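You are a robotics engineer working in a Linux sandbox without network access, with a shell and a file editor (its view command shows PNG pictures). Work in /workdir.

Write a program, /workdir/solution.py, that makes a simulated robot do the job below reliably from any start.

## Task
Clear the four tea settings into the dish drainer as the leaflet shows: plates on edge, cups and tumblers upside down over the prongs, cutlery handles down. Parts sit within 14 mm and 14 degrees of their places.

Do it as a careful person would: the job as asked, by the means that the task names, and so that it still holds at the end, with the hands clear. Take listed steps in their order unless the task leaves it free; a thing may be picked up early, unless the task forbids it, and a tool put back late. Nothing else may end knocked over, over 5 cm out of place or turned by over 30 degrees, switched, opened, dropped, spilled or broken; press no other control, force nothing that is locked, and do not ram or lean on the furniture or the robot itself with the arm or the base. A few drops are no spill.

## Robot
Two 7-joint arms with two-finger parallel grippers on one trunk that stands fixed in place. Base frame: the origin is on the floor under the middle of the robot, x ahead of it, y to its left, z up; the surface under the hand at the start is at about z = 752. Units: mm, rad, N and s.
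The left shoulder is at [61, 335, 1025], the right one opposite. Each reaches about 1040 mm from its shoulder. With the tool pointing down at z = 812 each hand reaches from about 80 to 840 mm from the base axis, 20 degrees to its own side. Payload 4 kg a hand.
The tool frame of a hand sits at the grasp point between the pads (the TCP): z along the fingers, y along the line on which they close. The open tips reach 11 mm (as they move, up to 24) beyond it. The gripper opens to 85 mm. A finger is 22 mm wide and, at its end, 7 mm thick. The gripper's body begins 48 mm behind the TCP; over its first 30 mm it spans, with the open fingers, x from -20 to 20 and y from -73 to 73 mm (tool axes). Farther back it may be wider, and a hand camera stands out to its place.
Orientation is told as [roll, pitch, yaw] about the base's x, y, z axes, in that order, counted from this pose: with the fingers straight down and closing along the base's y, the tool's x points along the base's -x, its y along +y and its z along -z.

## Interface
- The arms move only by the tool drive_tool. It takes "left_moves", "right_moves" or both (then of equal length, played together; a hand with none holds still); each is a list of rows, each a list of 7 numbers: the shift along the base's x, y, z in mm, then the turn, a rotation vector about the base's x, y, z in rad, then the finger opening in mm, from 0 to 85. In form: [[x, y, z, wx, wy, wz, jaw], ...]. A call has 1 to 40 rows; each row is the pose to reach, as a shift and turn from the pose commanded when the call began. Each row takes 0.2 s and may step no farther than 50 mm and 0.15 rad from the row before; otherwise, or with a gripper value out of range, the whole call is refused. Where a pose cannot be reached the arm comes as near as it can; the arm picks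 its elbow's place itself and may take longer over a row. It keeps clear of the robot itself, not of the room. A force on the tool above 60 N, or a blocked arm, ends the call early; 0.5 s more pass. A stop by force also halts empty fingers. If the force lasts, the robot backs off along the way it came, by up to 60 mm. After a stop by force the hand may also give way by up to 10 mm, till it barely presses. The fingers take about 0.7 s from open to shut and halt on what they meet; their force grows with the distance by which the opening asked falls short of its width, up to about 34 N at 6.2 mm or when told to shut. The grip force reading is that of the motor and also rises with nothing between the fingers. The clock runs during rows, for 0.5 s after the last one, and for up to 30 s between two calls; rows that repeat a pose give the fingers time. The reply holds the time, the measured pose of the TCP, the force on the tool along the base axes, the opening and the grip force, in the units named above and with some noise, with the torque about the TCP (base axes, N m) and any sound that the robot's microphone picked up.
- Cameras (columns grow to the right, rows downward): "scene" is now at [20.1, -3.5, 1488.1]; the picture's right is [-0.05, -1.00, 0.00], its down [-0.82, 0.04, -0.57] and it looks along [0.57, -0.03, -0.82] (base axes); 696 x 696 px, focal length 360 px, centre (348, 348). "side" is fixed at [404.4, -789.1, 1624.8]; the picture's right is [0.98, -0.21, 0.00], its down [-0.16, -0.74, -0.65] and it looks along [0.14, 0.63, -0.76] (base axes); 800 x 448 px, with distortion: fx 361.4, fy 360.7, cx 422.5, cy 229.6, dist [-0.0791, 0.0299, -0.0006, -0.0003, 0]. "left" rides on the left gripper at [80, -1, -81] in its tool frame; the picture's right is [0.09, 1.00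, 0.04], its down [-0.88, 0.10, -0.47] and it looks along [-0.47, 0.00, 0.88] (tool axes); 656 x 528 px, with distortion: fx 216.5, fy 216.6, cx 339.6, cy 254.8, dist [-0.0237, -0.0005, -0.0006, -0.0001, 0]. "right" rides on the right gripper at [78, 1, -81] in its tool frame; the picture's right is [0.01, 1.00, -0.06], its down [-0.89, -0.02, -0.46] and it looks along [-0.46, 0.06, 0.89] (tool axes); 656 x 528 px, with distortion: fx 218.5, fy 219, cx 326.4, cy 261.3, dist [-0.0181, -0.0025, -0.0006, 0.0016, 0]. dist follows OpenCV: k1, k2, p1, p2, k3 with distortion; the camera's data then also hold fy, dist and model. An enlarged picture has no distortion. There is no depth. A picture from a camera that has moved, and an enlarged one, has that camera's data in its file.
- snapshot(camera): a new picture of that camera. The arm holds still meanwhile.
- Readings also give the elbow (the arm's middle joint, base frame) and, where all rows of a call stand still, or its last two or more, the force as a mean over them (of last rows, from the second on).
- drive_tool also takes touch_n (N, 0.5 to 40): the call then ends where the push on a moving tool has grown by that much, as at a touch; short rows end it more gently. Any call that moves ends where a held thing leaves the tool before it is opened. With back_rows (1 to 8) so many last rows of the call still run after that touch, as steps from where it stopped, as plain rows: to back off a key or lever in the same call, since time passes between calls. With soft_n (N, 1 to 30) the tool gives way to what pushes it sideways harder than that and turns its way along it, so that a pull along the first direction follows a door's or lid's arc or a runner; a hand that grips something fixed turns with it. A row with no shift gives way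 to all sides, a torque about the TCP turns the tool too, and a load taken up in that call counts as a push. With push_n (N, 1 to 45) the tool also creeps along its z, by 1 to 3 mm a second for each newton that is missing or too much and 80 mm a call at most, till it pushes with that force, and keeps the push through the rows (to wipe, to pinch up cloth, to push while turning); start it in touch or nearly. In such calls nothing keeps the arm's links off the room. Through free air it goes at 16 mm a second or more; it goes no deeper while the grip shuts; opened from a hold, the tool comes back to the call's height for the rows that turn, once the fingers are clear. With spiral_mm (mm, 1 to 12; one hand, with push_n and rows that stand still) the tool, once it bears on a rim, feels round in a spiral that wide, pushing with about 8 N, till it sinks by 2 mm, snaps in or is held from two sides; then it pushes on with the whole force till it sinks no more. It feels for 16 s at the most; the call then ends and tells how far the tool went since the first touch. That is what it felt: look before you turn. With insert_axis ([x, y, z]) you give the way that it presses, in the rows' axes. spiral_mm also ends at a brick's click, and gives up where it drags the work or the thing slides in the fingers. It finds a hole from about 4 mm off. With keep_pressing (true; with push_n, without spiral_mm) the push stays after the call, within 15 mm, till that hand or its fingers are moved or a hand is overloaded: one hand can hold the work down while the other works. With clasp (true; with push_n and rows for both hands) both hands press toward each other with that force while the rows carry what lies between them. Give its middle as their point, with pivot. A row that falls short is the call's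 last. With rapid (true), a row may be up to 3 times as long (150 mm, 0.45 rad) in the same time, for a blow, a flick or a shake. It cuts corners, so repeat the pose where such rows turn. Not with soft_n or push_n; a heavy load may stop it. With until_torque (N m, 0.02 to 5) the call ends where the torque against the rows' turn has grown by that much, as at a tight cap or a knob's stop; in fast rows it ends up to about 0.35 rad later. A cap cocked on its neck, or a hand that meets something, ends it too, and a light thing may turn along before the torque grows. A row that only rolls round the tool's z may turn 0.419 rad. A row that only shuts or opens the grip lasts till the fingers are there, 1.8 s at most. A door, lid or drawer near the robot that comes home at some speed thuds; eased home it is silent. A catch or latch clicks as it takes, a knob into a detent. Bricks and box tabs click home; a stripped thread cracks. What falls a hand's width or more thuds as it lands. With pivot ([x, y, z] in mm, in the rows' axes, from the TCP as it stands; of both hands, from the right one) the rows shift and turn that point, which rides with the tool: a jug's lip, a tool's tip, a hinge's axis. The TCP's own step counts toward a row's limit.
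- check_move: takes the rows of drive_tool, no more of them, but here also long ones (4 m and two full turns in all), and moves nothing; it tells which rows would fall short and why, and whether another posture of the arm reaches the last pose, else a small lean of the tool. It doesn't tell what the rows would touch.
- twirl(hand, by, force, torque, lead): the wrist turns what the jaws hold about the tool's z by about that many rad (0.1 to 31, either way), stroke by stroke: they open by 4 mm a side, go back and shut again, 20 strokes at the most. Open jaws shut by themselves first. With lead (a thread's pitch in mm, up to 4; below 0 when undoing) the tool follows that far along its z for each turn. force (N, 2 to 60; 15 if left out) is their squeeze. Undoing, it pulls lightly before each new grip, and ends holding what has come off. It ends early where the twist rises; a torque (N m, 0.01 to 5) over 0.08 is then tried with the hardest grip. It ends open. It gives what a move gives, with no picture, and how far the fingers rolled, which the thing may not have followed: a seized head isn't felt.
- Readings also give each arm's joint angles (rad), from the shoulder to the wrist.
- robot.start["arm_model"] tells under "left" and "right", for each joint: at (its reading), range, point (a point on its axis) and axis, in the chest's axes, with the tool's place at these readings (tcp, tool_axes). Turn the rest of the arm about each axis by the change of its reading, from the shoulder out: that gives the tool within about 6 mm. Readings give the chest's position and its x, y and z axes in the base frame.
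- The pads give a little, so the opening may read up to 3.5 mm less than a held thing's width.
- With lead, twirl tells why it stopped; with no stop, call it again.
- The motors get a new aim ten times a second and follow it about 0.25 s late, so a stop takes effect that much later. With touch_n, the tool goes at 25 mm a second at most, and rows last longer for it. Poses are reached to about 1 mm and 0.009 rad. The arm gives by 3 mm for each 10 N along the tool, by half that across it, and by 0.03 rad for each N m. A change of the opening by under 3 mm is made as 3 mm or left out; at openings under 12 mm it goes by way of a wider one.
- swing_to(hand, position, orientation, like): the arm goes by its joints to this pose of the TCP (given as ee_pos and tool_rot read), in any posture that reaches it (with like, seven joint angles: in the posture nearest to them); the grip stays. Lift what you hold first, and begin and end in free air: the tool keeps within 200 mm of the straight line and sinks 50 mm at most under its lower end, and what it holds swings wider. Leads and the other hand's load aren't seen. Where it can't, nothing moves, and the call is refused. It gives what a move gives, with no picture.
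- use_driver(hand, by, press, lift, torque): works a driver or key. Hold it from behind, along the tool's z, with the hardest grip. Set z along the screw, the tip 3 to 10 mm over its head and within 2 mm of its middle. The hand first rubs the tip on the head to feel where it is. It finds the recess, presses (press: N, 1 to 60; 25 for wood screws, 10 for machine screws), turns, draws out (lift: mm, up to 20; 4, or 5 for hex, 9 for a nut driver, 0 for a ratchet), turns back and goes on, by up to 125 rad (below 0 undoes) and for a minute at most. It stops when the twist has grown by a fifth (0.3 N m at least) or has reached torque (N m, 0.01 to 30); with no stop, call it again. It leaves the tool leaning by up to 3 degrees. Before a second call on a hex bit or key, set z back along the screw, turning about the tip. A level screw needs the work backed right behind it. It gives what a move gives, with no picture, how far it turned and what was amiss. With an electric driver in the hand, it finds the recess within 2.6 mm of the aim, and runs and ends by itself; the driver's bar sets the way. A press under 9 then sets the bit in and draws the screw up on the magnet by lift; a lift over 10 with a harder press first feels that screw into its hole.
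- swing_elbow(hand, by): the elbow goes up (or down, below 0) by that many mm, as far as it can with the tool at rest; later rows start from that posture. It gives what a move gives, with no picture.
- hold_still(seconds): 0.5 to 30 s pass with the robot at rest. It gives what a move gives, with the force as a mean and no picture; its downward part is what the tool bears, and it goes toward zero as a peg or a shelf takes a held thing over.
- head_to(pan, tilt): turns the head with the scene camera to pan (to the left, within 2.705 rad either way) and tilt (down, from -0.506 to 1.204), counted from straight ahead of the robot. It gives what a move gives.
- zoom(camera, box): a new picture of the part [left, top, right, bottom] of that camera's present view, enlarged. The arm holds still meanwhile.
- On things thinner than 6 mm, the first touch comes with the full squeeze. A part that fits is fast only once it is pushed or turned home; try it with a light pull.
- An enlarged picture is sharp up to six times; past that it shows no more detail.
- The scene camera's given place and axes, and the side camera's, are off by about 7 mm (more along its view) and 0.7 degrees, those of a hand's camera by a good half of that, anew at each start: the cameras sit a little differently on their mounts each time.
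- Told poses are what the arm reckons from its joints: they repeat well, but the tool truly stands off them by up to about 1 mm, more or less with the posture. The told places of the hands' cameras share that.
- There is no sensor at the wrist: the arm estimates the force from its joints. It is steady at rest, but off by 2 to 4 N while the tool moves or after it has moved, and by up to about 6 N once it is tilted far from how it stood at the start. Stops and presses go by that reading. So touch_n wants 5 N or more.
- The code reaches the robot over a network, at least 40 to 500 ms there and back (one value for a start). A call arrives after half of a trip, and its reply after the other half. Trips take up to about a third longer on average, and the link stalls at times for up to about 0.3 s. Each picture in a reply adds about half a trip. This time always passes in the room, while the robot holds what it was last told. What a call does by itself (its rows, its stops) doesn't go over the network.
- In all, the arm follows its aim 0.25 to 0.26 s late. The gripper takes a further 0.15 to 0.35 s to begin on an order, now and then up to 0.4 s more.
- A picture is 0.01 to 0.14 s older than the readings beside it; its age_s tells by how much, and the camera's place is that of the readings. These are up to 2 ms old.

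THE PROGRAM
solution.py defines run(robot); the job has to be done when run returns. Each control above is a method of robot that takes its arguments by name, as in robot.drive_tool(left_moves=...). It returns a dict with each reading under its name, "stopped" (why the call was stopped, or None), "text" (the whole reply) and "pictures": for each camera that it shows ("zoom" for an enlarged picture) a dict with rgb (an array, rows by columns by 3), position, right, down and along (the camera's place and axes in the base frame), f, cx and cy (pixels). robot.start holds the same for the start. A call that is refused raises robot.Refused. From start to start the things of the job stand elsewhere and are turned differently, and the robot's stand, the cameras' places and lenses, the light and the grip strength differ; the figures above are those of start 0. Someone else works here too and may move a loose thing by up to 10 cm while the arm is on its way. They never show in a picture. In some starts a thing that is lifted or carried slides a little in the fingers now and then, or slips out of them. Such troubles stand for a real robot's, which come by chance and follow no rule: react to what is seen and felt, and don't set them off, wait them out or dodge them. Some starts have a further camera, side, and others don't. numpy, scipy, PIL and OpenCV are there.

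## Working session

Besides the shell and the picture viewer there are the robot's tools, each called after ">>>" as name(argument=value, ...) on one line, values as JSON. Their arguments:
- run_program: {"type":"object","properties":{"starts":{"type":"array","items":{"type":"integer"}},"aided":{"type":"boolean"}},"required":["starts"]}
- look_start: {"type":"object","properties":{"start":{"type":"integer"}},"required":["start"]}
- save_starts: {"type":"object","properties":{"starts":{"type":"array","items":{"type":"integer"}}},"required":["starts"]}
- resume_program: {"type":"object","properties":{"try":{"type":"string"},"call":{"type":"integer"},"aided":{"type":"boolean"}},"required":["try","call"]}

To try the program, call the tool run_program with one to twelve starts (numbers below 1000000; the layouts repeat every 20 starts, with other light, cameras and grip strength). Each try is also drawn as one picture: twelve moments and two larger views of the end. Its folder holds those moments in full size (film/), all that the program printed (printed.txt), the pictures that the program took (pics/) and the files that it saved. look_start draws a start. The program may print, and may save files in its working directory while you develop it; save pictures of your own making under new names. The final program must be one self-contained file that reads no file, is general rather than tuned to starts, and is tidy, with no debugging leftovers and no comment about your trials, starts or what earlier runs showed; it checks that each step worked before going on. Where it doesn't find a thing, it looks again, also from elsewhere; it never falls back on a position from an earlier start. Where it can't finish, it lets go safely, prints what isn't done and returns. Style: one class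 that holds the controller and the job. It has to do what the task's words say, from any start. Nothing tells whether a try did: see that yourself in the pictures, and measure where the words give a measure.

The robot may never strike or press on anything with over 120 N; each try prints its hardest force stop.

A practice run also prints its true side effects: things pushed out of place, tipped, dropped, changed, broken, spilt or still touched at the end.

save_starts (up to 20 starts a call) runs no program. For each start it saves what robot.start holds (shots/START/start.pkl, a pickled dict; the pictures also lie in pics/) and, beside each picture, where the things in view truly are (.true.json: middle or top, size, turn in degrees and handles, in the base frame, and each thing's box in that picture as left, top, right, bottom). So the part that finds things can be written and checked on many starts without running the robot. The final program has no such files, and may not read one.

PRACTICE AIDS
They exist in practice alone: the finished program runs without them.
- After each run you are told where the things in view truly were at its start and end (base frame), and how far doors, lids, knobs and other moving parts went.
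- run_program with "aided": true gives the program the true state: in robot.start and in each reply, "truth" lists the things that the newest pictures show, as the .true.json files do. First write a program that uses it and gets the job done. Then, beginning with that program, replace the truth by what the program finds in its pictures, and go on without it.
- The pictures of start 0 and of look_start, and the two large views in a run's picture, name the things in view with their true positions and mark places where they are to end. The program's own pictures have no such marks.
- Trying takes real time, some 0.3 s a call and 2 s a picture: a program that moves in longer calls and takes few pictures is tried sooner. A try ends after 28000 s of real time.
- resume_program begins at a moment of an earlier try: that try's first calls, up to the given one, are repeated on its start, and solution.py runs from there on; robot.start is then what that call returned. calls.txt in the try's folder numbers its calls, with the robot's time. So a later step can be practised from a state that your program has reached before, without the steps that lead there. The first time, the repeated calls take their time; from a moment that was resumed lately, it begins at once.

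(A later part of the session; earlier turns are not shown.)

```bash
cd /workdir; cat src/b_arm.py
```

```text
    # ------------------------------------------------------------------ kinematics

    def tool(self, hand):
        rotation = Rotation.from_euler("xyz", self.state[hand + "_tool_rot"]).as_matrix()
        return pose(self.state[hand + "_ee_pos"], rotation @ DOWN)

    def joints(self, hand):
        return np.array(self.state[hand + "_joint angles"])

    def opening(self, hand):
        return self.state[hand + "_opening"]

    def read_arm(self, hand):
        model = self.robot.start["arm_model"][hand]
        chest = pose(self.state["chest position"], np.transpose(self.state["chest axes"]))
        tool = pose(model["tcp"], Rotation.from_matrix(np.transpose(model["tool_axes"])).as_matrix())
        low, high = np.transpose(model["range"])
        return Record(at=np.array(model["at"]), low=low, high=high, points=carry(chest, model["point"]),
                      axes=unit(model["axis"]) @ chest[:3, :3].T, tool=chest @ tool)

    def forward(self, hand, q):
        """Joint points, joint axes and tool poses for rows of joint angles."""
        arm = self.arm[hand]
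        chain = np.tile(np.eye(4), (len(q), 1, 1))
        link = chain.copy()
        points, directions = [], []
        for point, axis, angle in zip(arm.points, arm.axes, (q - arm.at).T):
            points.append(carry(chain, point))
            directions.append(chain[:, :3, :3] @ axis)
            link[:, :3, :3] = turn(axis, angle)
            link[:, :3, 3] = point - link[:, :3, :3] @ point
            chain = chain @ link
        return np.stack(points, 1), np.stack(directions, 1), chain @ arm.tool

    def solve(self, hand, q, targets, rounds=6, oriented=True):
        """The joint angles near q that reach the targets, and the room left to the joints' ends."""
        q = np.array(q)
        for remaining in range(rounds, -1, -1):
            points, directions, tools = self.forward(hand, q)
            offset = targets[:, :3, :3] @ np.swapaxes(tools[:, :3, :3], 1, 2)
            twist = (offset - np.swapaxes(offset, 1, 2))[:, (2, 0, 1), (1, 2, 0)] / 2
            error = np.concatenate([(targets[:, :3, 3] - tools[:, :3, 3]) / 400, twist * oriented], 1)
            if not remaining:
                break
            levers = np.cross(directions, tools[:, None, :3, 3] - points)
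            rates = np.concatenate([levers / 400, directions * oriented], 2)
            normal = np.swapaxes(rates, 1, 2) @ rates + 2e-4 * np.eye(6)
            step = (rates @ np.linalg.solve(normal, error[..., None]))[..., 0]
            q += step / np.maximum(1, np.abs(step).max(1, keepdims=True) / 0.4)
        arm = self.arm[hand]
        room = np.minimum(q - arm.low - [0, 0, 0, 0.2, 0, 0, 0], arm.high - q).min(1)
        return q, np.where(length(error, axis=1) < 2e-3, room, -1.0)

    def postures(self, hand, targets):
        """Arm postures for each target, over elbow places and both bends of the wrist."""
        arm, side = self.arm[hand], SIDE[hand]
        shoulder = np.r_[arm.points[0, :2], arm.points[1, 2]]
        upper, lower = length(arm.points[3] - arm.points[1]), length(arm.points[5] - arm.points[3])
        wrists = targets[:, :3, 3] - length(arm.tool[:3, 3] - arm.points[5]) * targets[:, :3, 2] - shoulder
        span = length(wrists, axis=1)
        within = np.flatnonzero((span > 250) & (span < upper + lower - 3))
        index, swivel, bend = (a.ravel() for a in np.meshgrid(within, (-0.7, -0.3, 0.1, 0.45, 0.8, 1.15), (1, -1)))
        if not len(index):
            return index, np.zeros((0, 7))
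        wrist, span = wrists[index], span[index, None]
        outward = side * unit(np.cross(EZ, wrist))
        upward = side * np.cross(unit(wrist), outward)
        along = (upper ** 2 - lower ** 2 + span ** 2) / (2 * span)
        bulge = np.cos(swivel)[:, None] * upward + np.sin(swivel)[:, None] * outward
        elbow = along * unit(wrist) + np.sqrt(upper ** 2 - along ** 2) * bulge
        frame, angles = np.tile(np.eye(3), (len(index), 1, 1)), []
        for direction, sign in ((unit(elbow), 1), (unit(wrist - elbow), 1), (targets[index, :3, 2], bend)):
            x, y, z = np.einsum("nij,ni->jn", frame, direction)
            angles += [np.arctan2(sign * y, sign * x), sign * np.arccos(np.clip(z, -1, 1))]
            frame = frame @ turn(EZ, angles[-2]) @ turn(EY, angles[-1])
        x, y, _ = np.einsum("nij,ni->jn", frame, -targets[index, :3, 0])
        seeds = np.stack(angles + [np.arctan2(y, x)], 1) * [-side, 1, side, 1, side, 1, side]
        q, room = self.solve(hand, seeds, targets[index], 4)
        good = room > 0.08
        return index[good], q[good]

    # ------------------------------------------------------------------- clearance

    @staticmethod
    def tip(opening):
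        """How far the finger tips reach beyond the TCP at this opening."""
        return np.sqrt(57.5 ** 2 - (opening / 2 - 5.7) ** 2) - 33.0

    def hand_balls(self, hand, opening):
        """Balls (x, y, z, radius) in the tool frame that cover the gripper and the wrist."""
        half, tip = opening / 2, self.tip(opening)
        crank = 0.8 * (1 - opening / 85) - 0.12
        knuckle = np.array([28 + 31.7 * np.cos(crank), -83.5 + 31.7 * np.sin(crank)])
        joint = np.array([half + 22, tip - 51])
        finger = [(7.5, half + 4, tip - 4, 4), (2.5, half + 4, tip - 4, 4)]
        finger += [(4.5, half + 7, tip - back, 7.5) for back in (13, 23, 33)]
        finger += [(11, half + 9, tip - 45, 9), (11, (half + 22) / 2, (tip - 122) / 2, 9)]
        finger += [(5, *(joint + part * (knuckle - joint)), 10) for part in (0, 0.33, 0.67, 1)]
        balls = [(a * x, b * y, z, r) for x, y, z, r in finger for a in (-1, 1) for b in (-1, 1)]
        balls += [(0, -14, -72, 26), (0, 14, -72, 26), (0, 0, -103, 42), (0, 0, -135, 44), (-35, 0, -110, 22)]
        balls += [(55, y, -152, 22) for y in (-30, 0, 30)]
        balls += [(0, 0, z, 47) for z in (-175, -215, -260, -309)]
        balls.append((*carry(self.mount[hand], (0, 0, -12)), 30))
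        return np.array(balls)

    def arm_balls(self, hand, q):
        """Middles of the balls of 55 mm radius that cover the upper arm and the forearm."""
        points = self.forward(hand, q)[0]
        parts = np.linspace(0.2, 1, 5)[None, :, None]
        return np.concatenate([points[:, [a]] + parts * (points[:, [b]] - points[:, [a]])
                               for a, b in ((1, 3), (3, 5))], 1)

    @staticmethod
    def box(frame, low, high):
        low, high = np.asarray(low, float), np.asarray(high, float)
        return Record(into=inverse(frame @ pose((low + high) / 2)), half=(high - low) / 2)

    @staticmethod
    def ring(frame, inner, outer, low, high):
        return Record(into=inverse(frame @ pose((0, 0, (low + high) / 2))), radius=(inner + outer) / 2,
                      half=np.array([outer - inner, high - low]) / 2)

    @staticmethod
    def gap(points, radii, solids):
        """The least distance between each row of balls and the solids."""
        least = np.full(points.shape[:-2], 200.0)
        for solid in solids:
            local = points @ solid.into[:3, :3].T + solid.into[:3, 3]
            if len(solid.half) == 2:
                local = np.stack([np.hypot(local[..., 0], local[..., 1]) - solid.radius, local[..., 2]], -1)
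            outside = length(np.maximum(np.abs(local) - solid.half, 0), axis=-1)
            least = np.minimum(least, (outside - radii).min(-1))
        return least

    def hand_gap(self, hand, poses, opening, solids):
        balls = self.hand_balls(hand, opening)
        return self.gap(carry(poses, balls[:, :3]), balls[:, 3], solids)

    def solids_of(self, kind, frame):
        if kind == "plate":
            rings, boxes = [(0, 44, 0, 6), (44, 51, 3, 11), (51, 58, 8, 15), (58, 74.7, 13, 18)], []
        elif kind in VESSELS:
            rings = [(0, ROUND[kind].mouth[0] - 0.5, 0, ROUND[kind].mouth[1])]
            boxes = [((20, -3.5, 12), (45, 3.5, 46))] * (kind == "cup")
        else:
            edge = edge_of(kind)
            parts = [np.r_[edge[k:k + 4], edge[k:k + 4] * [1, -1, 1]] for k in range(0, len(edge) - 1, 3)]
            rings, boxes = [], [(part.min(0) - EZ, part.max(0) + EZ) for part in parts]
        return ([self.ring(frame, *self.scale * np.array(ring)) for ring in rings]
                + [self.box(frame, *self.scale * np.array(box)) for box in boxes])

    def rack_solids(self):
        s = self.scale
        boxes = [((-210, -143, 0), (210, 143, RACK_FLOOR)), BLOCK,
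                 ((-190, 24, 0), (-15, 83, PEG_TOP)), ((-210, 8, 0), (-4, 98, 31))]
        boxes += [((-210, v - 3, 0), (210, v + 3, 34)) for v in (-140, 140)]
        boxes += [((u - 3, -143, 0), (u + 3, 143, 34)) for u in (-207, 207)]
        boxes += [((u - 2, v - 2, 0), (u + 2, v + 2, PRONG_TOP[kind])) for kind, u in PRONG_U.items() for v in PRONG_V]
        return [self.box(self.rack, s * np.array(low), s * np.array(high)) for low, high in boxes]

    def solids(self, *without):
        """The table, then all that stands on it, but for the given things and those in the hands."""
        skipped = [id(thing) for thing in (*without, *self.held.values())]
        solids = [self.box(np.eye(4), (-300, -1500, 0), (2500, 1500, self.table))] + self.furniture
        solids += [] if self.rack is None else self.rack_solids()
        for thing in self.things:
            if id(thing) not in skipped and thing.pose is not None:
                solids += self.solids_of(thing.kind, thing.pose)
        return solids

    def body_balls(self, hand, q, loaded=True):
        """Middles and radii of the balls that cover an arm with its hand and load, for rows of joint angles."""
        balls = self.hand_balls(hand, self.opening(hand))
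        if loaded and self.held[hand]:
            balls = np.r_[balls, self.load_balls(self.held[hand])]
        links = self.arm_balls(hand, q)
        points = np.concatenate([carry(self.forward(hand, q)[2], balls[:, :3]), links], 1)
        return points, np.r_[balls[:, 3], np.full(links.shape[1], 55.0)]

    def load_balls(self, thing):
        if thing.kind == "plate":
            balls = [(*(58 * heading(a) + 10 * EZ), 18) for a in np.arange(12) * 30 * DEG] + [(0, 0, 10, 25)]
        elif thing.kind in VESSELS:
            balls = [(0, 0, z, 31) for z in (18, ROUND[thing.kind].mouth[1] - 18)] + [(30, 0, 28, 18)]
        else:
            balls = [(x, 0, 0, 12) for x in range(-60, 61, 20)]
        balls = self.scale * np.array(balls, float)
        return np.c_[carry(thing.grip, balls[:, :3]), balls[:, 3]]

    def gap_to_other_arm(self, hand, points, radii):
        others, other_radii = self.body_balls(OTHER[hand], self.joints(OTHER[hand])[None])
        large, other_large = radii > 8, other_radii > 8
        apart = length(points[:, large, None] - others[0, other_large], axis=-1)
        return (apart - radii[large, None] - other_radii[other_large]).min((1, 2))

    def path_gaps(self, hand, path):
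        """The clearance of an arm with its load at each step of a path of joint angles."""
        points, radii = self.body_balls(hand, path)
        return np.minimum(self.gap(points, radii, self.solids()),
                          self.gap_to_other_arm(hand, points, radii))

    # -------------------------------------------------------------------- planning

    def strain(self, hand, first, ways):
        """How awkward it is to go each way (a row of poses) from each first posture."""
        q, room, bend, stride = first, np.inf, np.inf, 0.0
        for step in range(ways.shape[1]):
            following, left = self.solve(hand, q, ways[:, step], 6 if step else 1)
            stride = np.maximum(stride, np.abs(following - q).max(1))
            q, room = following, np.minimum(room, left)
            bend = np.minimum(bend, q[:, 5] * np.sign(first[:, 5]))
        gap = self.gap(self.arm_balls(hand, q)[:, :-1], 55.0, self.solids())
        strain = (0.8 * (first[:, 5] < 0) + 12 * np.maximum(0, 0.35 - room) + 6 * np.maximum(0, 0.4 - bend)
                  + 3 * np.maximum(0, 0.3 - first[:, 1]) + 0.5 * np.maximum(0, np.abs(first[:, 2] + 0.5) - 0.5))
        return np.where((room < 0.08) | (gap < 15) | (bend < 0.1) | (stride > 1.2), np.inf, strain)

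    def best_postures(self, hand, ways, effort):
        """For each way its best first posture and the cost of taking that up."""
        index, first = self.postures(hand, ways[:, 0])
        costs, best = np.full(len(ways), np.inf), np.zeros((len(ways), 7))
        if len(index):
            change = np.abs(first - self.joints(hand))
            cost = effort * (0.5 * change.max(1) + 0.1 * change.sum(1)) + self.strain(hand, first, ways[index])
            for k in np.argsort(-cost):
                costs[index[k]], best[index[k]] = cost[k], first[k]
        return best, costs

    def choose(self, hand, ways, costs=0.0, effort=1.0, batch=80):
        """A plan for the cheapest of the ways that the arm can go, or None."""
        ways, costs = np.asarray(ways), costs + self.variety * self.random.random(len(ways))
        order = [k for k in np.argsort(costs, kind="stable") if np.isfinite(costs[k])]
        found = None
        for begin in range(0, len(order), batch):
            part = order[begin:begin + batch]
            if found and found.cost < costs[part[0]] + 0.5:
                break
            q, extra = self.best_postures(hand, ways[part], effort)
            total = extra + costs[part]
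            k = int(np.argmin(total))
            if total[k] < (found.cost if found else np.inf):
                found = Record(hand=hand, index=part[k], way=ways[part[k]], q=q[k], cost=total[k])
        return found

    # ---------------------------------------------------------------------- moving

    @staticmethod
    def steps(start, targets, stride, twist):
        """Poses from start through the targets, no farther apart than stride and twist."""
        poses = []
        for target in targets:
            change = difference(start, target)
            count = int(max(1, np.ceil(length(change[:3]) / stride), np.ceil(length(change[3:]) / twist)))
            poses += [nudged(start, change * k / count) for k in range(1, count + 1)]
            start = target
        return poses

    def note(self, hand, reply, target):
        """Takes in the reply to a move and tells whether the tool got to its target."""
        self.state.update(reply)
        error = difference(self.tool(hand), target)
        arrived = not reply["stopped"] and length(error[:3]) < 6 and length(error[3:]) < 0.05
        self.aim[hand] = target if arrived else self.tool(hand)
        if not arrived or "sound" in reply["text"]: self.log("   short:", hand, reply["stopped"], error.round(2), self.joints(hand), [l for l in reply["text"].split("\n") if not l.startswith(("left_", "right_", "chest", "head"))])  # DEBUG
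        if "left the tool" in (reply["stopped"] or ""):
            self.state.update(self.robot.hold_still(seconds=2.0))
        self.check_hold()
        return arrived

    def check_hold(self):
        """Moves the held things along with the hands, and gives up one on which the fingers have shut."""
        for hand, thing in self.held.items():
            if thing:
                thing.pose = self.tool(hand) @ thing.grip
                if self.opening(hand) < max(1.0, thing.width - 12):
                    self.held[hand] = None
                    self.forget(thing)
                    raise RuntimeError(f"a {thing.kind} slipped out of the {hand} hand")

    def drive(self, hand, *targets, jaw=None, stride=STRIDE, twist=TWIST, rest=0, **options):
        """Moves the tool in straight lines through the targets; tells whether it got there."""
        if jaw is not None:
            self.jaw[hand] = float(np.clip(jaw, 0, 85))
        poses = self.steps(self.aim[hand], targets, stride, twist) + [targets[-1]] * rest
        for begin in range(0, len(poses), 40):
            part = poses[begin:begin + 40]
            rows = [difference(self.aim[hand], step).tolist() + [self.jaw[hand]] for step in part]
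            if not self.note(hand, self.robot.drive_tool(**{hand + "_moves": rows}, **options), part[-1]):
                return False
        return True

    def grip(self, hand, *openings, rest=1):
        """Takes the fingers through these openings and returns the one that they end at."""
        openings = [float(np.clip(opening, 0, 85)) for opening in openings]
        self.jaw[hand] = openings[-1]
        rows = [[0.0] * 6 + [opening] for opening in openings + openings[-1:] * rest]
        self.note(hand, self.robot.drive_tool(**{hand + "_moves": rows}), self.aim[hand])
        return self.opening(hand)

    def swing(self, hand, q):
        target = self.forward(hand, q[None])[2][0]
        rotation = target[:3, :3] @ DOWN
        yaw = np.arctan2(rotation[1, 0], rotation[0, 0])
        rest = turn(EZ, -yaw) @ rotation
        angles = [np.arctan2(-rest[1, 2], rest[1, 1]), np.arctan2(-rest[2, 0], rest[0, 0]), yaw]
        reply = self.robot.swing_to(hand=hand, position=target[:3, 3].tolist(),
                                    orientation=[float(a) for a in angles], like=q.tolist())
        return self.note(hand, reply, target)

    def follow(self, hand, poses):
        """The joint angles with which the arm would follow these poses, or None where it could not."""
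        path = [self.joints(hand)]
        for step in poses:
            q, room = self.solve(hand, path[-1][None], step[None], 3)
            if room[0] < 0.05 or np.abs(q[0] - path[-1]).max() > 0.4:
                return None
            path.append(q[0])

    def is_clear(self, hand, path, wanted):
        """Whether a path keeps the wanted clearance, or near its ends at least the one that they have."""
        gaps = self.path_gaps(hand, path)
        gone = np.r_[0, np.cumsum(np.abs(np.diff(path, axis=0)).max(1))]
        needed = np.minimum(gaps[0] - 2 + 25 * gone, gaps[-1] - 2 + 25 * (gone[-1] - gone))
        return bool(np.all(gaps >= np.minimum(needed, wanted)))

    @staticmethod
    def blend(start, end):
        return np.linspace(start, end, int(np.abs(end - start).max() / 0.07) + 4)

    def paths(self, hand, goal):
        """Paths of joint angles to a posture, first with the TCP on a straight line, then on higher arches."""
        plain = self.blend(self.joints(hand), goal)
        tools = self.forward(hand, plain)[2]
        part = np.linspace(0, 1, len(plain))[:, None]
        line = tools[0, :3, 3] + part * (tools[-1, :3, 3] - tools[0, :3, 3])
        arch = np.minimum(1, 3.5 * np.minimum(part, 1 - part))
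        inward = np.r_[480, SIDE[hand] * 330, 0] - line.mean(0) * [1, 1, 0]
        for bulge in [h * EZ for h in (0, 50, 110)] + [h * EZ + inward for h in (60, 140, 240)]:
            tools[:, :3, 3] = line + arch * bulge
            path, room = self.solve(hand, plain, tools, 8, oriented=False)
            if room[1:-1].min() > min(0.03, room[0] - 0.03):
                yield path
        yield plain

    def can_swing(self, hand, start, end, wanted):
        path = self.blend(start, end)
        points = self.forward(hand, path)[2][:, :3, 3]
        line = np.linspace(points[0], points[-1], len(points))
        return (length(points - line, axis=1).max() < 120 and points[:, 2].min() > line[:, 2].min() - 30
                and self.is_clear(hand, path, wanted))

    def driven_way(self, plan, path, wanted):
        """Poses along a path by which the arm can be driven into a posture fit for the plan, or None."""
        hand = plan.hand
        tools = self.forward(hand, path)[2]
        marks = [self.aim[hand]]
        for here, following in zip(tools[1:], tools[2:]):
            change = difference(marks[-1], following)
            if length(change[:3]) > STRIDE or length(change[3:]) > TWIST:
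                marks.append(here)
        marks = marks[1:] + [plan.way[0]]
        driven = self.follow(hand, self.steps(self.aim[hand], marks, STRIDE, TWIST))
        if driven is None or np.abs(driven[:, 5]).min() < 0.25 or np.abs(driven[-1] - plan.q).max() > 0.9:
            return None
        reached, planned = self.strain(hand, np.array([driven[-1], plan.q]), np.array([plan.way] * 2))
        return marks if reached < planned + 0.4 and self.is_clear(hand, driven, wanted) else None

    def swing_along(self, hand, path, wanted):
        at, last = 0, len(path) - 1
        farthest = last
        while at < last:
            ahead = range(farthest, at, -3)
            to = next((k for k in ahead if self.can_swing(hand, path[at], path[k], wanted - 5)), ahead[-1])
            try:
                if not self.swing(hand, path[to]):
                    return False
                at, farthest = to, last
            except self.robot.Refused:
                if to - at < 2:
                    return False
                farthest = (at + to) // 2
        return True

    def travel(self, plan, meeting=False):
        """Takes the arm through free air to the beginning of a planned way; the other arm makes room."""
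        hand = plan.hand
        if not meeting:
            passing = self.body_balls(hand, next(self.paths(hand, plan.q)))
            gaps = self.gap_to_other_arm(hand, *passing)
            if gaps[-1] < 90 or gaps.min() < min(50, gaps[0] - 5):
                self.park(OTHER[hand])
        for wanted in (30, 30, 15, 8):
            path = next((p for p in self.paths(hand, plan.q) if self.is_clear(hand, p, wanted)), None)
            if path is not None:
                marks = self.driven_way(plan, path, wanted)
                if self.drive(hand, *marks) if marks else self.swing_along(hand, path, wanted):
                    return
        raise RuntimeError(f"the {hand} arm finds no free way")

    def park(self, hand, place=(400, 360)):
        """Takes the hand up and out to its own side."""
        position = (place[0], SIDE[hand] * place[1], self.table + 270)
        ways = pose(position, turn(EZ, np.arange(0, 360, 20) * DEG) @ DOWN)[:, None]
        self.travel(self.choose(hand, ways), meeting=True)
```

```bash
cd /workdir; cat src/c_see.py src/d_match.py
```

```text
    # -------------------------------------------------------------------- pictures

    @staticmethod
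    def told_pose(picture):
        rotation = np.column_stack([picture["right"], picture["down"], picture["along"]])
        return pose(picture["position"], Rotation.from_matrix(rotation).as_matrix())

    def view_of(self, camera, picture, told=None):
        told = self.told_pose(picture) if told is None else told
        return Record(camera=camera, rgb=picture["rgb"].astype(np.float32), told=told,
                      pose=told @ self.camera_error[camera], distortion=picture.get("dist", (0, 0, 0, 0, 0)),
                      focal=np.array([picture["f"], picture.get("fy", picture["f"])]),
                      centre=np.array([picture["cx"], picture["cy"]]) - 0.5, maps={},
                      arms=[self.body_balls(hand, self.joints(hand)[None], loaded=False) for hand in HANDS])

    @staticmethod
    def project(view, points):
        local = (points - view.pose[:3, 3]) @ view.pose[:3, :3]
        flat = np.clip(local[..., :2] / np.maximum(local[..., 2:], 1.0), -2, 2)
        if any(view.distortion):
            k1, k2, p1, p2, k3 = view.distortion
            x, y = flat[..., 0], flat[..., 1]
            r = np.minimum(x * x + y * y, 3.5)
            gain = 1 + r * (k1 + r * (k2 + r * k3))
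            flat = np.stack([x * gain + 2 * p1 * x * y + p2 * (r + 2 * x * x),
                             y * gain + 2 * p2 * x * y + p1 * (r + 2 * y * y)], -1)
        return flat * view.focal + view.centre

    @staticmethod
    def depth(view, points):
        return (points - view.pose[:3, 3]) @ view.pose[:3, 2]

    def sample(self, view, image, points):
        """The values that an image of this view has at a table of points."""
        pixels = self.project(view, points).astype(np.float32)
        return cv2.remap(image, pixels, None, cv2.INTER_LINEAR, borderMode=cv2.BORDER_REPLICATE)

    def look(self, camera, points=None, margin=0.0):
        """A new view: enlarged on the points and a margin round them, or else the whole picture."""
        if points is not None:
            told = self.tool(camera) @ self.mount[camera] if camera in HANDS else None
            whole = self.view_of(camera, self.lens[camera], told)
            around = margin * np.r_[whole.pose[:3, :3].T, -whole.pose[:3, :3].T]
            pixels = self.project(whole, (np.reshape(points, (-1, 1, 3)) + around).reshape(-1, 3))
            size = np.array(whole.rgb.shape[1::-1])
            low, high = np.clip(pixels.min(0), 0, size), np.clip(pixels.max(0), 0, size)
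            if (high - low).min() > 12:
                reply = self.robot.zoom(camera=camera, box=[int(edge) for edge in (*low, *high)])
                self.seen = reply.get("truth", [])  # DEBUG
                self.keep_view(camera, reply["pictures"]["zoom"])  # DEBUG
                return self.view_of(camera, reply["pictures"]["zoom"])
        self.lens[camera] = self.robot.snapshot(camera=camera)["pictures"][camera]
        return self.view_of(camera, self.lens[camera])

    @staticmethod
    def grid(frame, half_x, half_y, step):
        x, y = np.meshgrid(np.arange(-half_x, half_x + 1e-6, step), np.arange(-half_y, half_y + 1e-6, step))
        return carry(frame, np.stack([x, y, 0 * x], -1))

    # ------------------------------------------------------- finding the drainer

    @staticmethod
    def holes():
        return np.array([(u, v, HOLE_TOP) for v in HOLE_V.values() for u in HOLE_U])

    def darkness(self, view, grid, step):
        """How much darker a hole-sized disc is than the ring round it, at each point of a grid."""
        shade = np.log(self.sample(view, view.rgb, grid).mean(2) + 25)
        size = int(14 / step)
        apart = step * np.hypot(*np.ogrid[-size:size + 1, -size:size + 1])
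        disc, ring = (apart < 6.5).astype(np.float32), ((apart > 11) & (apart < 14)).astype(np.uint8)
        return cv2.erode(cv2.blur(shade, (3, 3)), ring) - cv2.filter2D(shade, -1, disc / disc.sum())

    def match_holes(self, view, frame, reach, angles):
        """The best match of the eight holes in a level plane: its strength, its angle and the holes' places."""
        step = 1.5
        grid = self.grid(frame, reach + 90, reach + 60, step)
        dark = np.clip(cv2.dilate(self.darkness(view, grid, step), np.ones((3, 3))), 0, 0.5)
        dark = cv2.GaussianBlur(dark, (0, 0), 1)
        matches = []
        for angle, size in product(angles, (0.95, 0.98, 1.01, 1.04)):
            pattern = size * (self.holes() - self.holes().mean(0)) @ turn(EZ, angle).T
            total = sum(np.roll(dark, -np.round(hole[1::-1] / step).astype(int), (0, 1)) for hole in pattern)
            best = np.unravel_index(np.argmax(total), total.shape)
            matches.append((total[best] / 8, angle, grid[best] + pattern @ frame[:3, :3].T))
        return max(matches, key=lambda match: match[0])

    def hole_middle(self, view, guess):
        """The middle of the round rim near the guess, or None where no whole rim shows."""
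        rays = np.array([heading(a) for a in np.arange(48) * 7.5 * DEG])
        radii = np.arange(4, 13.5, 0.1)
        for _ in range(2):
            shade = self.sample(view, view.rgb, guess + rays[:, None] * radii[:, None]).mean(2)
            rim = rays[:, :2] * radii[np.argmax(ndimage.gaussian_filter1d(shade, 3, order=1), 1), None]
            circle = least_squares(lambda c: length(rim - c[:2], axis=1) - c[2], (0, 0, HOLE_RADIUS),
                                   loss="cauchy", f_scale=0.4)
            guess = guess + np.r_[circle.x[:2], 0]
        whole = np.mean(np.abs(circle.fun) < 0.6) > 0.7 and abs(circle.x[2] - HOLE_RADIUS) < 1.2
        return guess if whole else None

    def sight_holes(self, view):
        """The holes of the cutlery block that a view shows, and their pixels."""
        frame = self.rack @ pose(self.scale * self.holes().mean(0))
        middles = [self.hole_middle(view, guess) for guess in self.match_holes(view, frame, 35, (0,))[2]]
        shown = [k for k, middle in enumerate(middles) if middle is not None]
        if len(shown) < 6:
            return []
        return [(view, self.holes()[shown], self.project(view, np.array([middles[k] for k in shown])))]

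    def adjust(self, sightings):
        """Fits the drainer's place and size and the cameras' mounting errors to the sightings of the holes."""
        cameras = list(self.camera_error)
        spread = np.concatenate([[30, 30, 12, 0.1, 0.04]] + [np.repeat([4, 0.007], 3) * (1 if c in HANDS else 2)
                                                             for c in cameras])
        first = np.r_[self.rack[:3, 3], np.arctan2(self.rack[1, 0], self.rack[0, 0]), 1, np.zeros(18)]

        def misfit(x):
            values = first + x * spread
            self.rack, self.table, self.scale = pose(values[:3], turn(EZ, values[3])), values[2], values[4]
            for camera, error in zip(cameras, values[5:].reshape(-1, 6)):
                self.camera_error[camera] = nudged(np.eye(4), error)
            errors = [0.3 * x]
            for view, holes, pixels in sightings:
                view.pose = view.told @ self.camera_error[view.camera]
                points = carry(self.rack, self.scale * holes)
                distance = length(points.mean(0) - view.pose[:3, 3])
                errors.append(((self.project(view, points) - pixels) * distance / view.focal).ravel())
            return np.concatenate(errors)

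        errors = misfit(least_squares(misfit, np.zeros(23), loss="soft_l1").x)
        return np.sqrt(np.mean(errors[23:] ** 2))

    def find_drainer(self):
        """Finds the drainer roughly, from the head, and returns the sighting."""
        frame = pose((480, 110, ROUGH_TABLE + HOLE_TOP), turn(EZ, -90 * DEG))
        for pan, reach in ((0.0, 190), (0.2, 300), (-0.2, 300)):
            self.state.update(self.robot.head_to(pan=pan, tilt=0.95))
            self.look("scene")
            view = self.look("scene", self.grid(frame, reach + 90, reach + 60, 30))
            strength, angle, holes = self.match_holes(view, frame, reach, np.arange(-30, 31, 2) * DEG)
            rotation = turn(EZ, angle - 90 * DEG)
            self.rack = pose(holes.mean(0) - rotation @ self.holes().mean(0), rotation)
            sightings = self.sight_holes(view)
            if sightings:
                self.adjust(sightings)
                return sightings
        raise RuntimeError("the dish drainer is not in sight")

    def viewpoint(self, hand, target, distance, rotation, sight=(0.0, -0.1)):
        """The tool pose with this rotation from which the hand's camera shows the target so far right and down."""
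        return pose(target - rotation @ carry(self.mount[hand], distance * np.r_[sight, 1]), rotation)

    def calibrate(self):
        """Looks at the cutlery block from several sides with each hand."""
        sightings = self.find_drainer()
        for hand in HANDS:
            count = len(sightings)
            for spin, lean, bearing, distance in ((0, 25, 0, 300), (50, 38, -60, 230), (100, 12, 0, 210),
                                                  (150, 30, 40, 260), (100, 30, 0, 300), (20, 20, -30, 250)):
                if len(sightings) == count + 4:
                    break
                target = carry(self.rack, self.scale * self.holes().mean(0))
                outward = unit((target - self.arm[hand].points[0]) * [1, 1, 0])
                ways, costs = [], []
                for more_spin, more_lean, part in product((0, -25, 25), (0, 10, 20), (1, 0.5, 0)):
                    hinge = np.cross(turn(EZ, SIDE[hand] * bearing * part * DEG) @ outward, EZ)
                    rotation = (turn(hinge, (lean + more_lean) * DEG)
                                @ turn(EZ, SIDE[hand] * (spin + more_spin) * DEG) @ DOWN)
                    ways.append([self.viewpoint(hand, target, distance, rotation)])
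                    costs.append(abs(more_spin) / 25 + more_lean / 10 + 2 * (1 - part))
                low = self.hand_gap(hand, np.array(ways)[:, 0], self.jaw[hand], self.solids()) < 40
                plan = self.choose(hand, ways, np.where(low, np.inf, costs))
                if plan:
                    self.travel(plan)
                    self.drive(hand, self.aim[hand], rest=2)
                    sightings += self.sight_holes(self.look(hand, carry(self.rack, self.scale * self.holes()), 40))
                    self.adjust(sightings)
            self.park(hand)
            if len(sightings) < count + 3:
                raise RuntimeError(f"the {hand} camera does not see the cutlery block")
        if self.adjust(sightings) > 1.0:
            raise RuntimeError("the views of the cutlery block do not agree")
        for view, holes, _ in sightings:
            between = carry(self.rack, self.scale * (holes + [14, 0, 0]))
            self.grey[view.camera] = np.median(self.sample(view, view.rgb, between[None])[0], 0)
        return sightings

    def find_leaflet(self):
        """Finds the bright card behind the drainer, so that the arms keep clear of it."""
        view = self.look("scene")
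        shade = cv2.dilate(np.log(view.rgb.mean(2) + 25), np.ones((3, 3)))
        places = self.grid(pose(self.rack[:3, 3] + (270, -100, 0)), 110, 200, 8).reshape(-1, 1, 3)
        frames = pose(places, turn(EZ, np.arange(-21, 22, 3) * DEG) @ turn(EY, 30 * DEG)).reshape(-1, 4, 4)
        inside, outside = ([(0, y, margin) for y in range(-190, 191, 38)]
                           + [(0, y, z) for y in (margin - 210, 210 - margin) for z in (40, 80, 120, 160)]
                           for margin in (12, -12))
        bright, dark = (self.sample(view, shade, carry(frames, points)) for points in (inside, outside))
        frame = frames[np.argmax(np.clip(bright - dark, 0, 0.6).mean(1))]
        self.furniture = [self.box(frame, (-8, -222, 0), (200, 222, 310))]
        self.log("leaflet", frame[:3, 3], np.arctan2(-frame[0, 1], frame[1, 1]) / DEG)  # DEBUG

    # ------------------------------------------------------------ matching outlines

    def prepare(self, view):
        """Adds to a view its maps of colour, of edge directions and of how far it sees past the arms."""
        smooth = cv2.GaussianBlur(view.rgb, (0, 0), 1.1)
        grey = self.grey[view.camera]
        red, green, blue = np.moveaxis(np.log(smooth * (grey.mean() / grey) + 8), 2, 0)
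        bluish = np.clip((blue - red - 0.12) / 0.15, 0, 1) * np.clip((green - red) / 0.06, 0, 1)
        yellow = np.clip((green - blue - 0.45) / 0.25, 0, 1) * np.clip((0.55 - red + green) / 0.15, 0, 1)
        level = cv2.blur(smooth, (25, 25)) + 30
        dx, dy = (cv2.Sobel(smooth, -1, *order, scale=1 / 8) / level for order in ((1, 0), (0, 1)))
        doubled = np.dstack([(dx * dx - dy * dy).mean(2), (2 * dx * dy).mean(2)])
        power = length(doubled, axis=2)
        floor = 4 * np.median(power) + 1e-4
        view.maps = {"plate": bluish, "cup": bluish, "tumbler": yellow,
                     "fork": 1 - bluish, "spoon": 1 - bluish, "drainer": 1 - bluish,
                     "edges": doubled / (cv2.dilate(power, np.ones((5, 5))) + floor)[..., None]}
        view.open = np.full(power.shape, 1e4, np.float32)
        points, radii = np.concatenate([arm[0][0] for arm in view.arms]), np.concatenate([arm[1] for arm in view.arms])
        depths, pixels = self.depth(view, points), self.project(view, points).astype(int)
        for k in np.argsort(-depths):
            if depths[k] > 2 * radii[k]:
                size = int((radii[k] + 1) * view.focal[0] / depths[k])
                cv2.circle(view.open, pixels[k].tolist(), size, float(depths[k]), -1)
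        view.clear = view.open.copy()

    @staticmethod
    def edge_map(view, blur):
        """The edge directions of a view, spread over about this many pixels."""
        blur = 2 ** (round(2 * np.log2(np.clip(blur, 0.7, 16))) / 2)
        if blur not in view.maps:
            spread = cv2.GaussianBlur(view.maps["edges"], (0, 0), blur) * np.float32(np.hypot(blur, 1))
            view.maps[blur] = spread / np.sqrt(0.6 + 0.4 * (spread ** 2).sum(2, keepdims=True))
        return view.maps[blur]

    def contours(self, kind, poses, eye):
        """In a thing's own frame, the lines where it shows edges to an eye and points where it shows its colour."""
        eye = np.einsum("nij,ni->nj", poses[:, :3, :3], eye - poses[:, :3, 3]) / self.scale
        if kind in CUTLERY:
            _, beside, above = unit(eye * [0, 1, 1]).T[..., None, None]
            spine = edge_of(kind) * [1, 0, 1]
            across = edge_of(kind) * EY * np.sign(above) - 1.1 * beside * EZ
            head = [(spine + part * across)[:, -7:-1] * (np.abs(above) > 0.3) for part in (-0.76, -0.39, 0.39, 0.76)]
            if kind == "spoon":
                sight = unit(carry(inverse(BOWL), eye))[:, None]
                level = unit(np.cross(sight, EZ))
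                down = np.cross(sight, level)
                angles = np.arccos(0.6 / np.maximum(0.6, -down[..., 2:])) * np.linspace(-1, 1, 9)[:, None]
                head = [carry(BOWL, np.cos(angles) * down + np.sin(angles) * level)]
            return [spine + across, spine - across] + head, spine[None, 2:-7]
        if kind == "drainer":
            lines = [hole + HOLE_RADIUS * heading(np.arange(13) * 30 * DEG) for hole in self.holes()]
            for (left, near, _), (right, far, z) in (BLOCK, TRAY):
                corners = np.array([(left, near, z), (right, near, z), (right, far, z), (left, far, z)])
                lines += list(np.linspace(corners, np.roll(corners, 1, 0), 16, axis=1))
            return [line[None] for line in lines], self.holes()[None] + 14 * EX
        shape, (x, y, z) = ROUND[kind], eye.T
        mouth, foot = np.array(shape.mouth), np.array(shape.foot)
        side = np.arccos(np.clip((foot[0] + (mouth[0] - foot[0]) * z / mouth[1]) / np.hypot(x, y), -1, 1))

        def arc(circle, span, count):
            angles = np.arctan2(y, x)[:, None] + span[:, None] * np.linspace(-1, 1, count)
            return circle[0] * heading(angles) + circle[1] * EZ

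        rim = np.where(z > mouth[1], np.pi, side)
        walls = np.stack([arc(circle, side, 2) for circle in np.linspace(foot, mouth, 8)], 2)
        walls *= (np.sin(side) > 0.01)[:, None, None, None]
        lines = [arc(mouth, rim, 29), arc(foot, np.where(z < 0, np.pi, side), 25), walls[:, 0], walls[:, 1]]
        lines += [arc(ring, np.pi * (z > mouth[1] + 0.3 * np.hypot(x, y)), 25) for ring in shape.rings]
        if kind == "plate":
            return lines, arc((52, 12), rim, 20)
        skin = [arc(foot + part * (mouth - foot), 0.7 * side, 5) for part in (0.2, 0.5, 0.8)]
        return lines, np.concatenate(skin + [arc(mouth - (1.1, 0.3), rim, 12)], 1)

    def in_sight(self, view, kind, points):
        """The pixels of a table of points, and which of them nothing hides."""
        pixels = self.project(view, points).astype(np.float32)
        shown = cv2.remap(view.clear, pixels, None, cv2.INTER_NEAREST) > np.maximum(self.depth(view, points), 1)
        if kind in CUTLERY:
            local = carry(inverse(self.rack), points) / self.scale
            shown &= ((local < BLOCK[0]) | (local > BLOCK[1] - 4)).any(2)
        return pixels, shown

    @staticmethod
    def alignment(edges, directions):
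        """From 1 where edges run along these directions in a picture to -1 where they cross them."""
        dx, dy = np.moveaxis(unit(directions), -1, 0)
        return -edges[..., 0] * (dx * dx - dy * dy) - edges[..., 1] * 2 * dx * dy

    def wrong_end(self, view, kind, poses):
        """Counts the points of a thing's white ring that show the colour of its other end, and all those in sight."""
        if kind not in WHITE_RING:
            return np.zeros((2, len(poses)))
        radius, top, bottom, least = WHITE_RING[kind]
        slope = np.einsum("ni,ni->n", poses[:, :3, 2], unit(view.pose[:3, 3] - carry(poses, (top + bottom) / 2 * EZ)))
        ring = radius * heading(np.arange(12) * 30 * DEG) + np.where(slope > 0, top, bottom)[:, None, None] * EZ
        pixels, shown = self.in_sight(view, kind, carry(poses, self.scale * ring))
        blue = cv2.remap(view.maps[kind], pixels, None, cv2.INTER_LINEAR)
        shown &= np.abs(slope[:, None]) > least
        return (np.abs(blue - (slope[:, None] < 0)) * shown).sum(1), shown.sum(1)

    def match(self, views, kind, poses, blur=1.0):
        """For each pose of a thing: how well its edges and its colours show, and how much of it is in sight."""
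        sums = np.zeros((7, len(poses)))
        for view in views:
            lines, skin = self.contours(kind, poses, view.pose[:3, 3])
            joined = np.concatenate([np.arange(line.shape[1]) > 0 for line in lines])[1:]
            pixels, shown = self.in_sight(view, kind, carry(poses, self.scale * np.concatenate(lines, 1)))
            middles, steps = (pixels[:, 1:] + pixels[:, :-1]) / 2, np.diff(pixels, axis=1)
            density = view.focal[0] / length(poses[:, :3, 3] - view.pose[:3, 3], axis=1).mean()
            edges = cv2.remap(self.edge_map(view, blur * density), middles, None, cv2.INTER_LINEAR)
            weight = joined * length(steps, axis=2) / density
            shown = weight * (shown[:, 1:] & shown[:, :-1])
            pixels, clear = self.in_sight(view, kind, carry(poses, self.scale * skin))
            colour = cv2.remap(view.maps[kind], pixels, None, cv2.INTER_LINEAR)
            parts = (shown * self.alignment(edges, steps), shown, weight, colour * clear, clear)
            sums += [*(part.sum(1) for part in parts), *self.wrong_end(view, kind, poses)]
        edge, colour, wrong = sums[0] / (0.75 * sums[1] + 0.25 * sums[2]), *(sums[3::2] / (sums[4::2] + 1))
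        return Record(score=edge * (0.3 + 0.7 * np.sqrt(colour)) * (1 - 0.7 * wrong ** 2), shown=sums[1] / sums[2])

    def fit(self, views, kind, seeds, freedom, blur=3.0, stiffness=0.005):
        """The pose that matches best near the seeds, at a cost that grows with the freedom it uses."""
        seeds, pivot = np.reshape(seeds, (-1, 4, 4)), freedom.pivot
        changes, count, reach = np.zeros((len(seeds), 6)), 14 * np.count_nonzero(freedom.spread), 1.0
        while reach * blur > 0.125:
            draws = self.random.normal(size=(len(seeds), max(count, 200 // len(seeds)), 6))
            draws *= reach * self.random.choice([0.0, 0.3, 0.8], draws.shape) * (freedom.spread > 0)
            draws[:, 0] = 0
            draws = (draws + changes[:, None]).reshape(-1, 6)
            tried = nudged(np.eye(4), draws * freedom.spread) @ inverse(pivot)
            tried = np.repeat(seeds @ pivot, len(draws) // len(seeds), 0) @ tried
            scores = self.match(views, kind, tried, max(0.5, reach * blur)).score - stiffness * (draws ** 2).sum(1)
            scores = scores.reshape(len(seeds), -1)
            order = np.argsort(-scores.max(1))[:max(1, int(0.75 * len(seeds)))]
            best = order * scores.shape[1] + scores.argmax(1)[order]
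            seeds, changes, reach = seeds[order], draws[best], 0.78 * reach
        return tried[best[0]]

    def outline(self, view, thing):
        lines = self.contours(thing.kind, thing.pose[None], view.pose[:3, 3])[0]
        return [self.project(view, carry(thing.pose, self.scale * line[0])).astype(np.int32) for line in lines]

    def pixels_across(self, view, thing, width):
        return int(width * view.focal[0] / length(self.middle(thing) - view.pose[:3, 3])) + 1

    def mask(self, views, thing, also_behind=()):
        """Marks what the other things hide of this one, or all that they cover while its place is unknown."""
        for view in views:
            if not view.maps:
                self.prepare(view)
            view.clear, eye = view.open.copy(), view.pose[:3, 3]
            distance = np.inf if thing.pose is None else length(self.middle(thing) - eye)
            for other in self.things:
                if other is thing or other.pose is None or self.depth(view, self.middle(other)) < 40:
                    continue
                lies_under = other.kind == "plate" and abs(other.pose[2, 2]) > 0.9 and thing.kind in CUTLERY
                if lies_under or (length(self.middle(other) - eye) > distance and other.kind not in also_behind):
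                    continue
                lines = self.outline(view, other)
                border = np.r_[lines[0], lines[1][::-1]] if other.kind in CUTLERY else cv2.convexHull(np.vstack(lines))
                cv2.fillPoly(view.clear, [border], 0)
                cv2.polylines(view.clear, [border], True, 0, self.pixels_across(view, other, 3))

    def middle(self, thing):
        return carry(thing.pose, self.scale * middle_of(thing.kind))

    def spot_handle(self, views, cup):
        """Turns a cup's pose about its axis to where the views so far show its handle: a blue bar with two edges."""
        spun = cup.pose @ pose(rotation=turn(EZ, np.arange(144) * 2.5 * DEG))
        points, body = carry(spun, self.scale * HANDLE), self.solids_of("cup", cup.pose)[:1]
        self.mask(views, cup, also_behind=("plate", "cup"))
        for view in views:
            for line in self.outline(view, cup):
                cv2.polylines(view.clear, [line], False, 0, self.pixels_across(view, cup, 2.5))
            sight = unit(view.pose[:3, 3] - points)
            across = unit(np.cross(np.gradient(points, axis=1), sight))
            pixels, shown = self.in_sight(view, "cup", points)
            shown &= self.gap(points[:, :, None] + sight[:, :, None] * np.arange(3, 70, 2)[:, None], 0, body) > 0
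            blue, *beside = (self.sample(view, view.maps["cup"], points + k * across) for k in (0, -6, 6))
            edges = sum(self.sample(view, self.edge_map(view, self.pixels_across(view, cup, 0.6)), points + k * across)
                        for k in (-2.8, 2.8))
            signs = ((blue - 0.5) * (1 - np.minimum(*beside))
                     + 0.3 * (blue * self.alignment(edges, np.gradient(pixels, axis=1)) - 0.4))
            cup.votes = 0.85 * cup.votes + (signs * shown).mean(1)
        best = np.argmax(ndimage.gaussian_filter1d(cup.votes, 1.5, mode="wrap"))
        cup.pose, cup.votes = spun[best], np.roll(cup.votes, -best)
```

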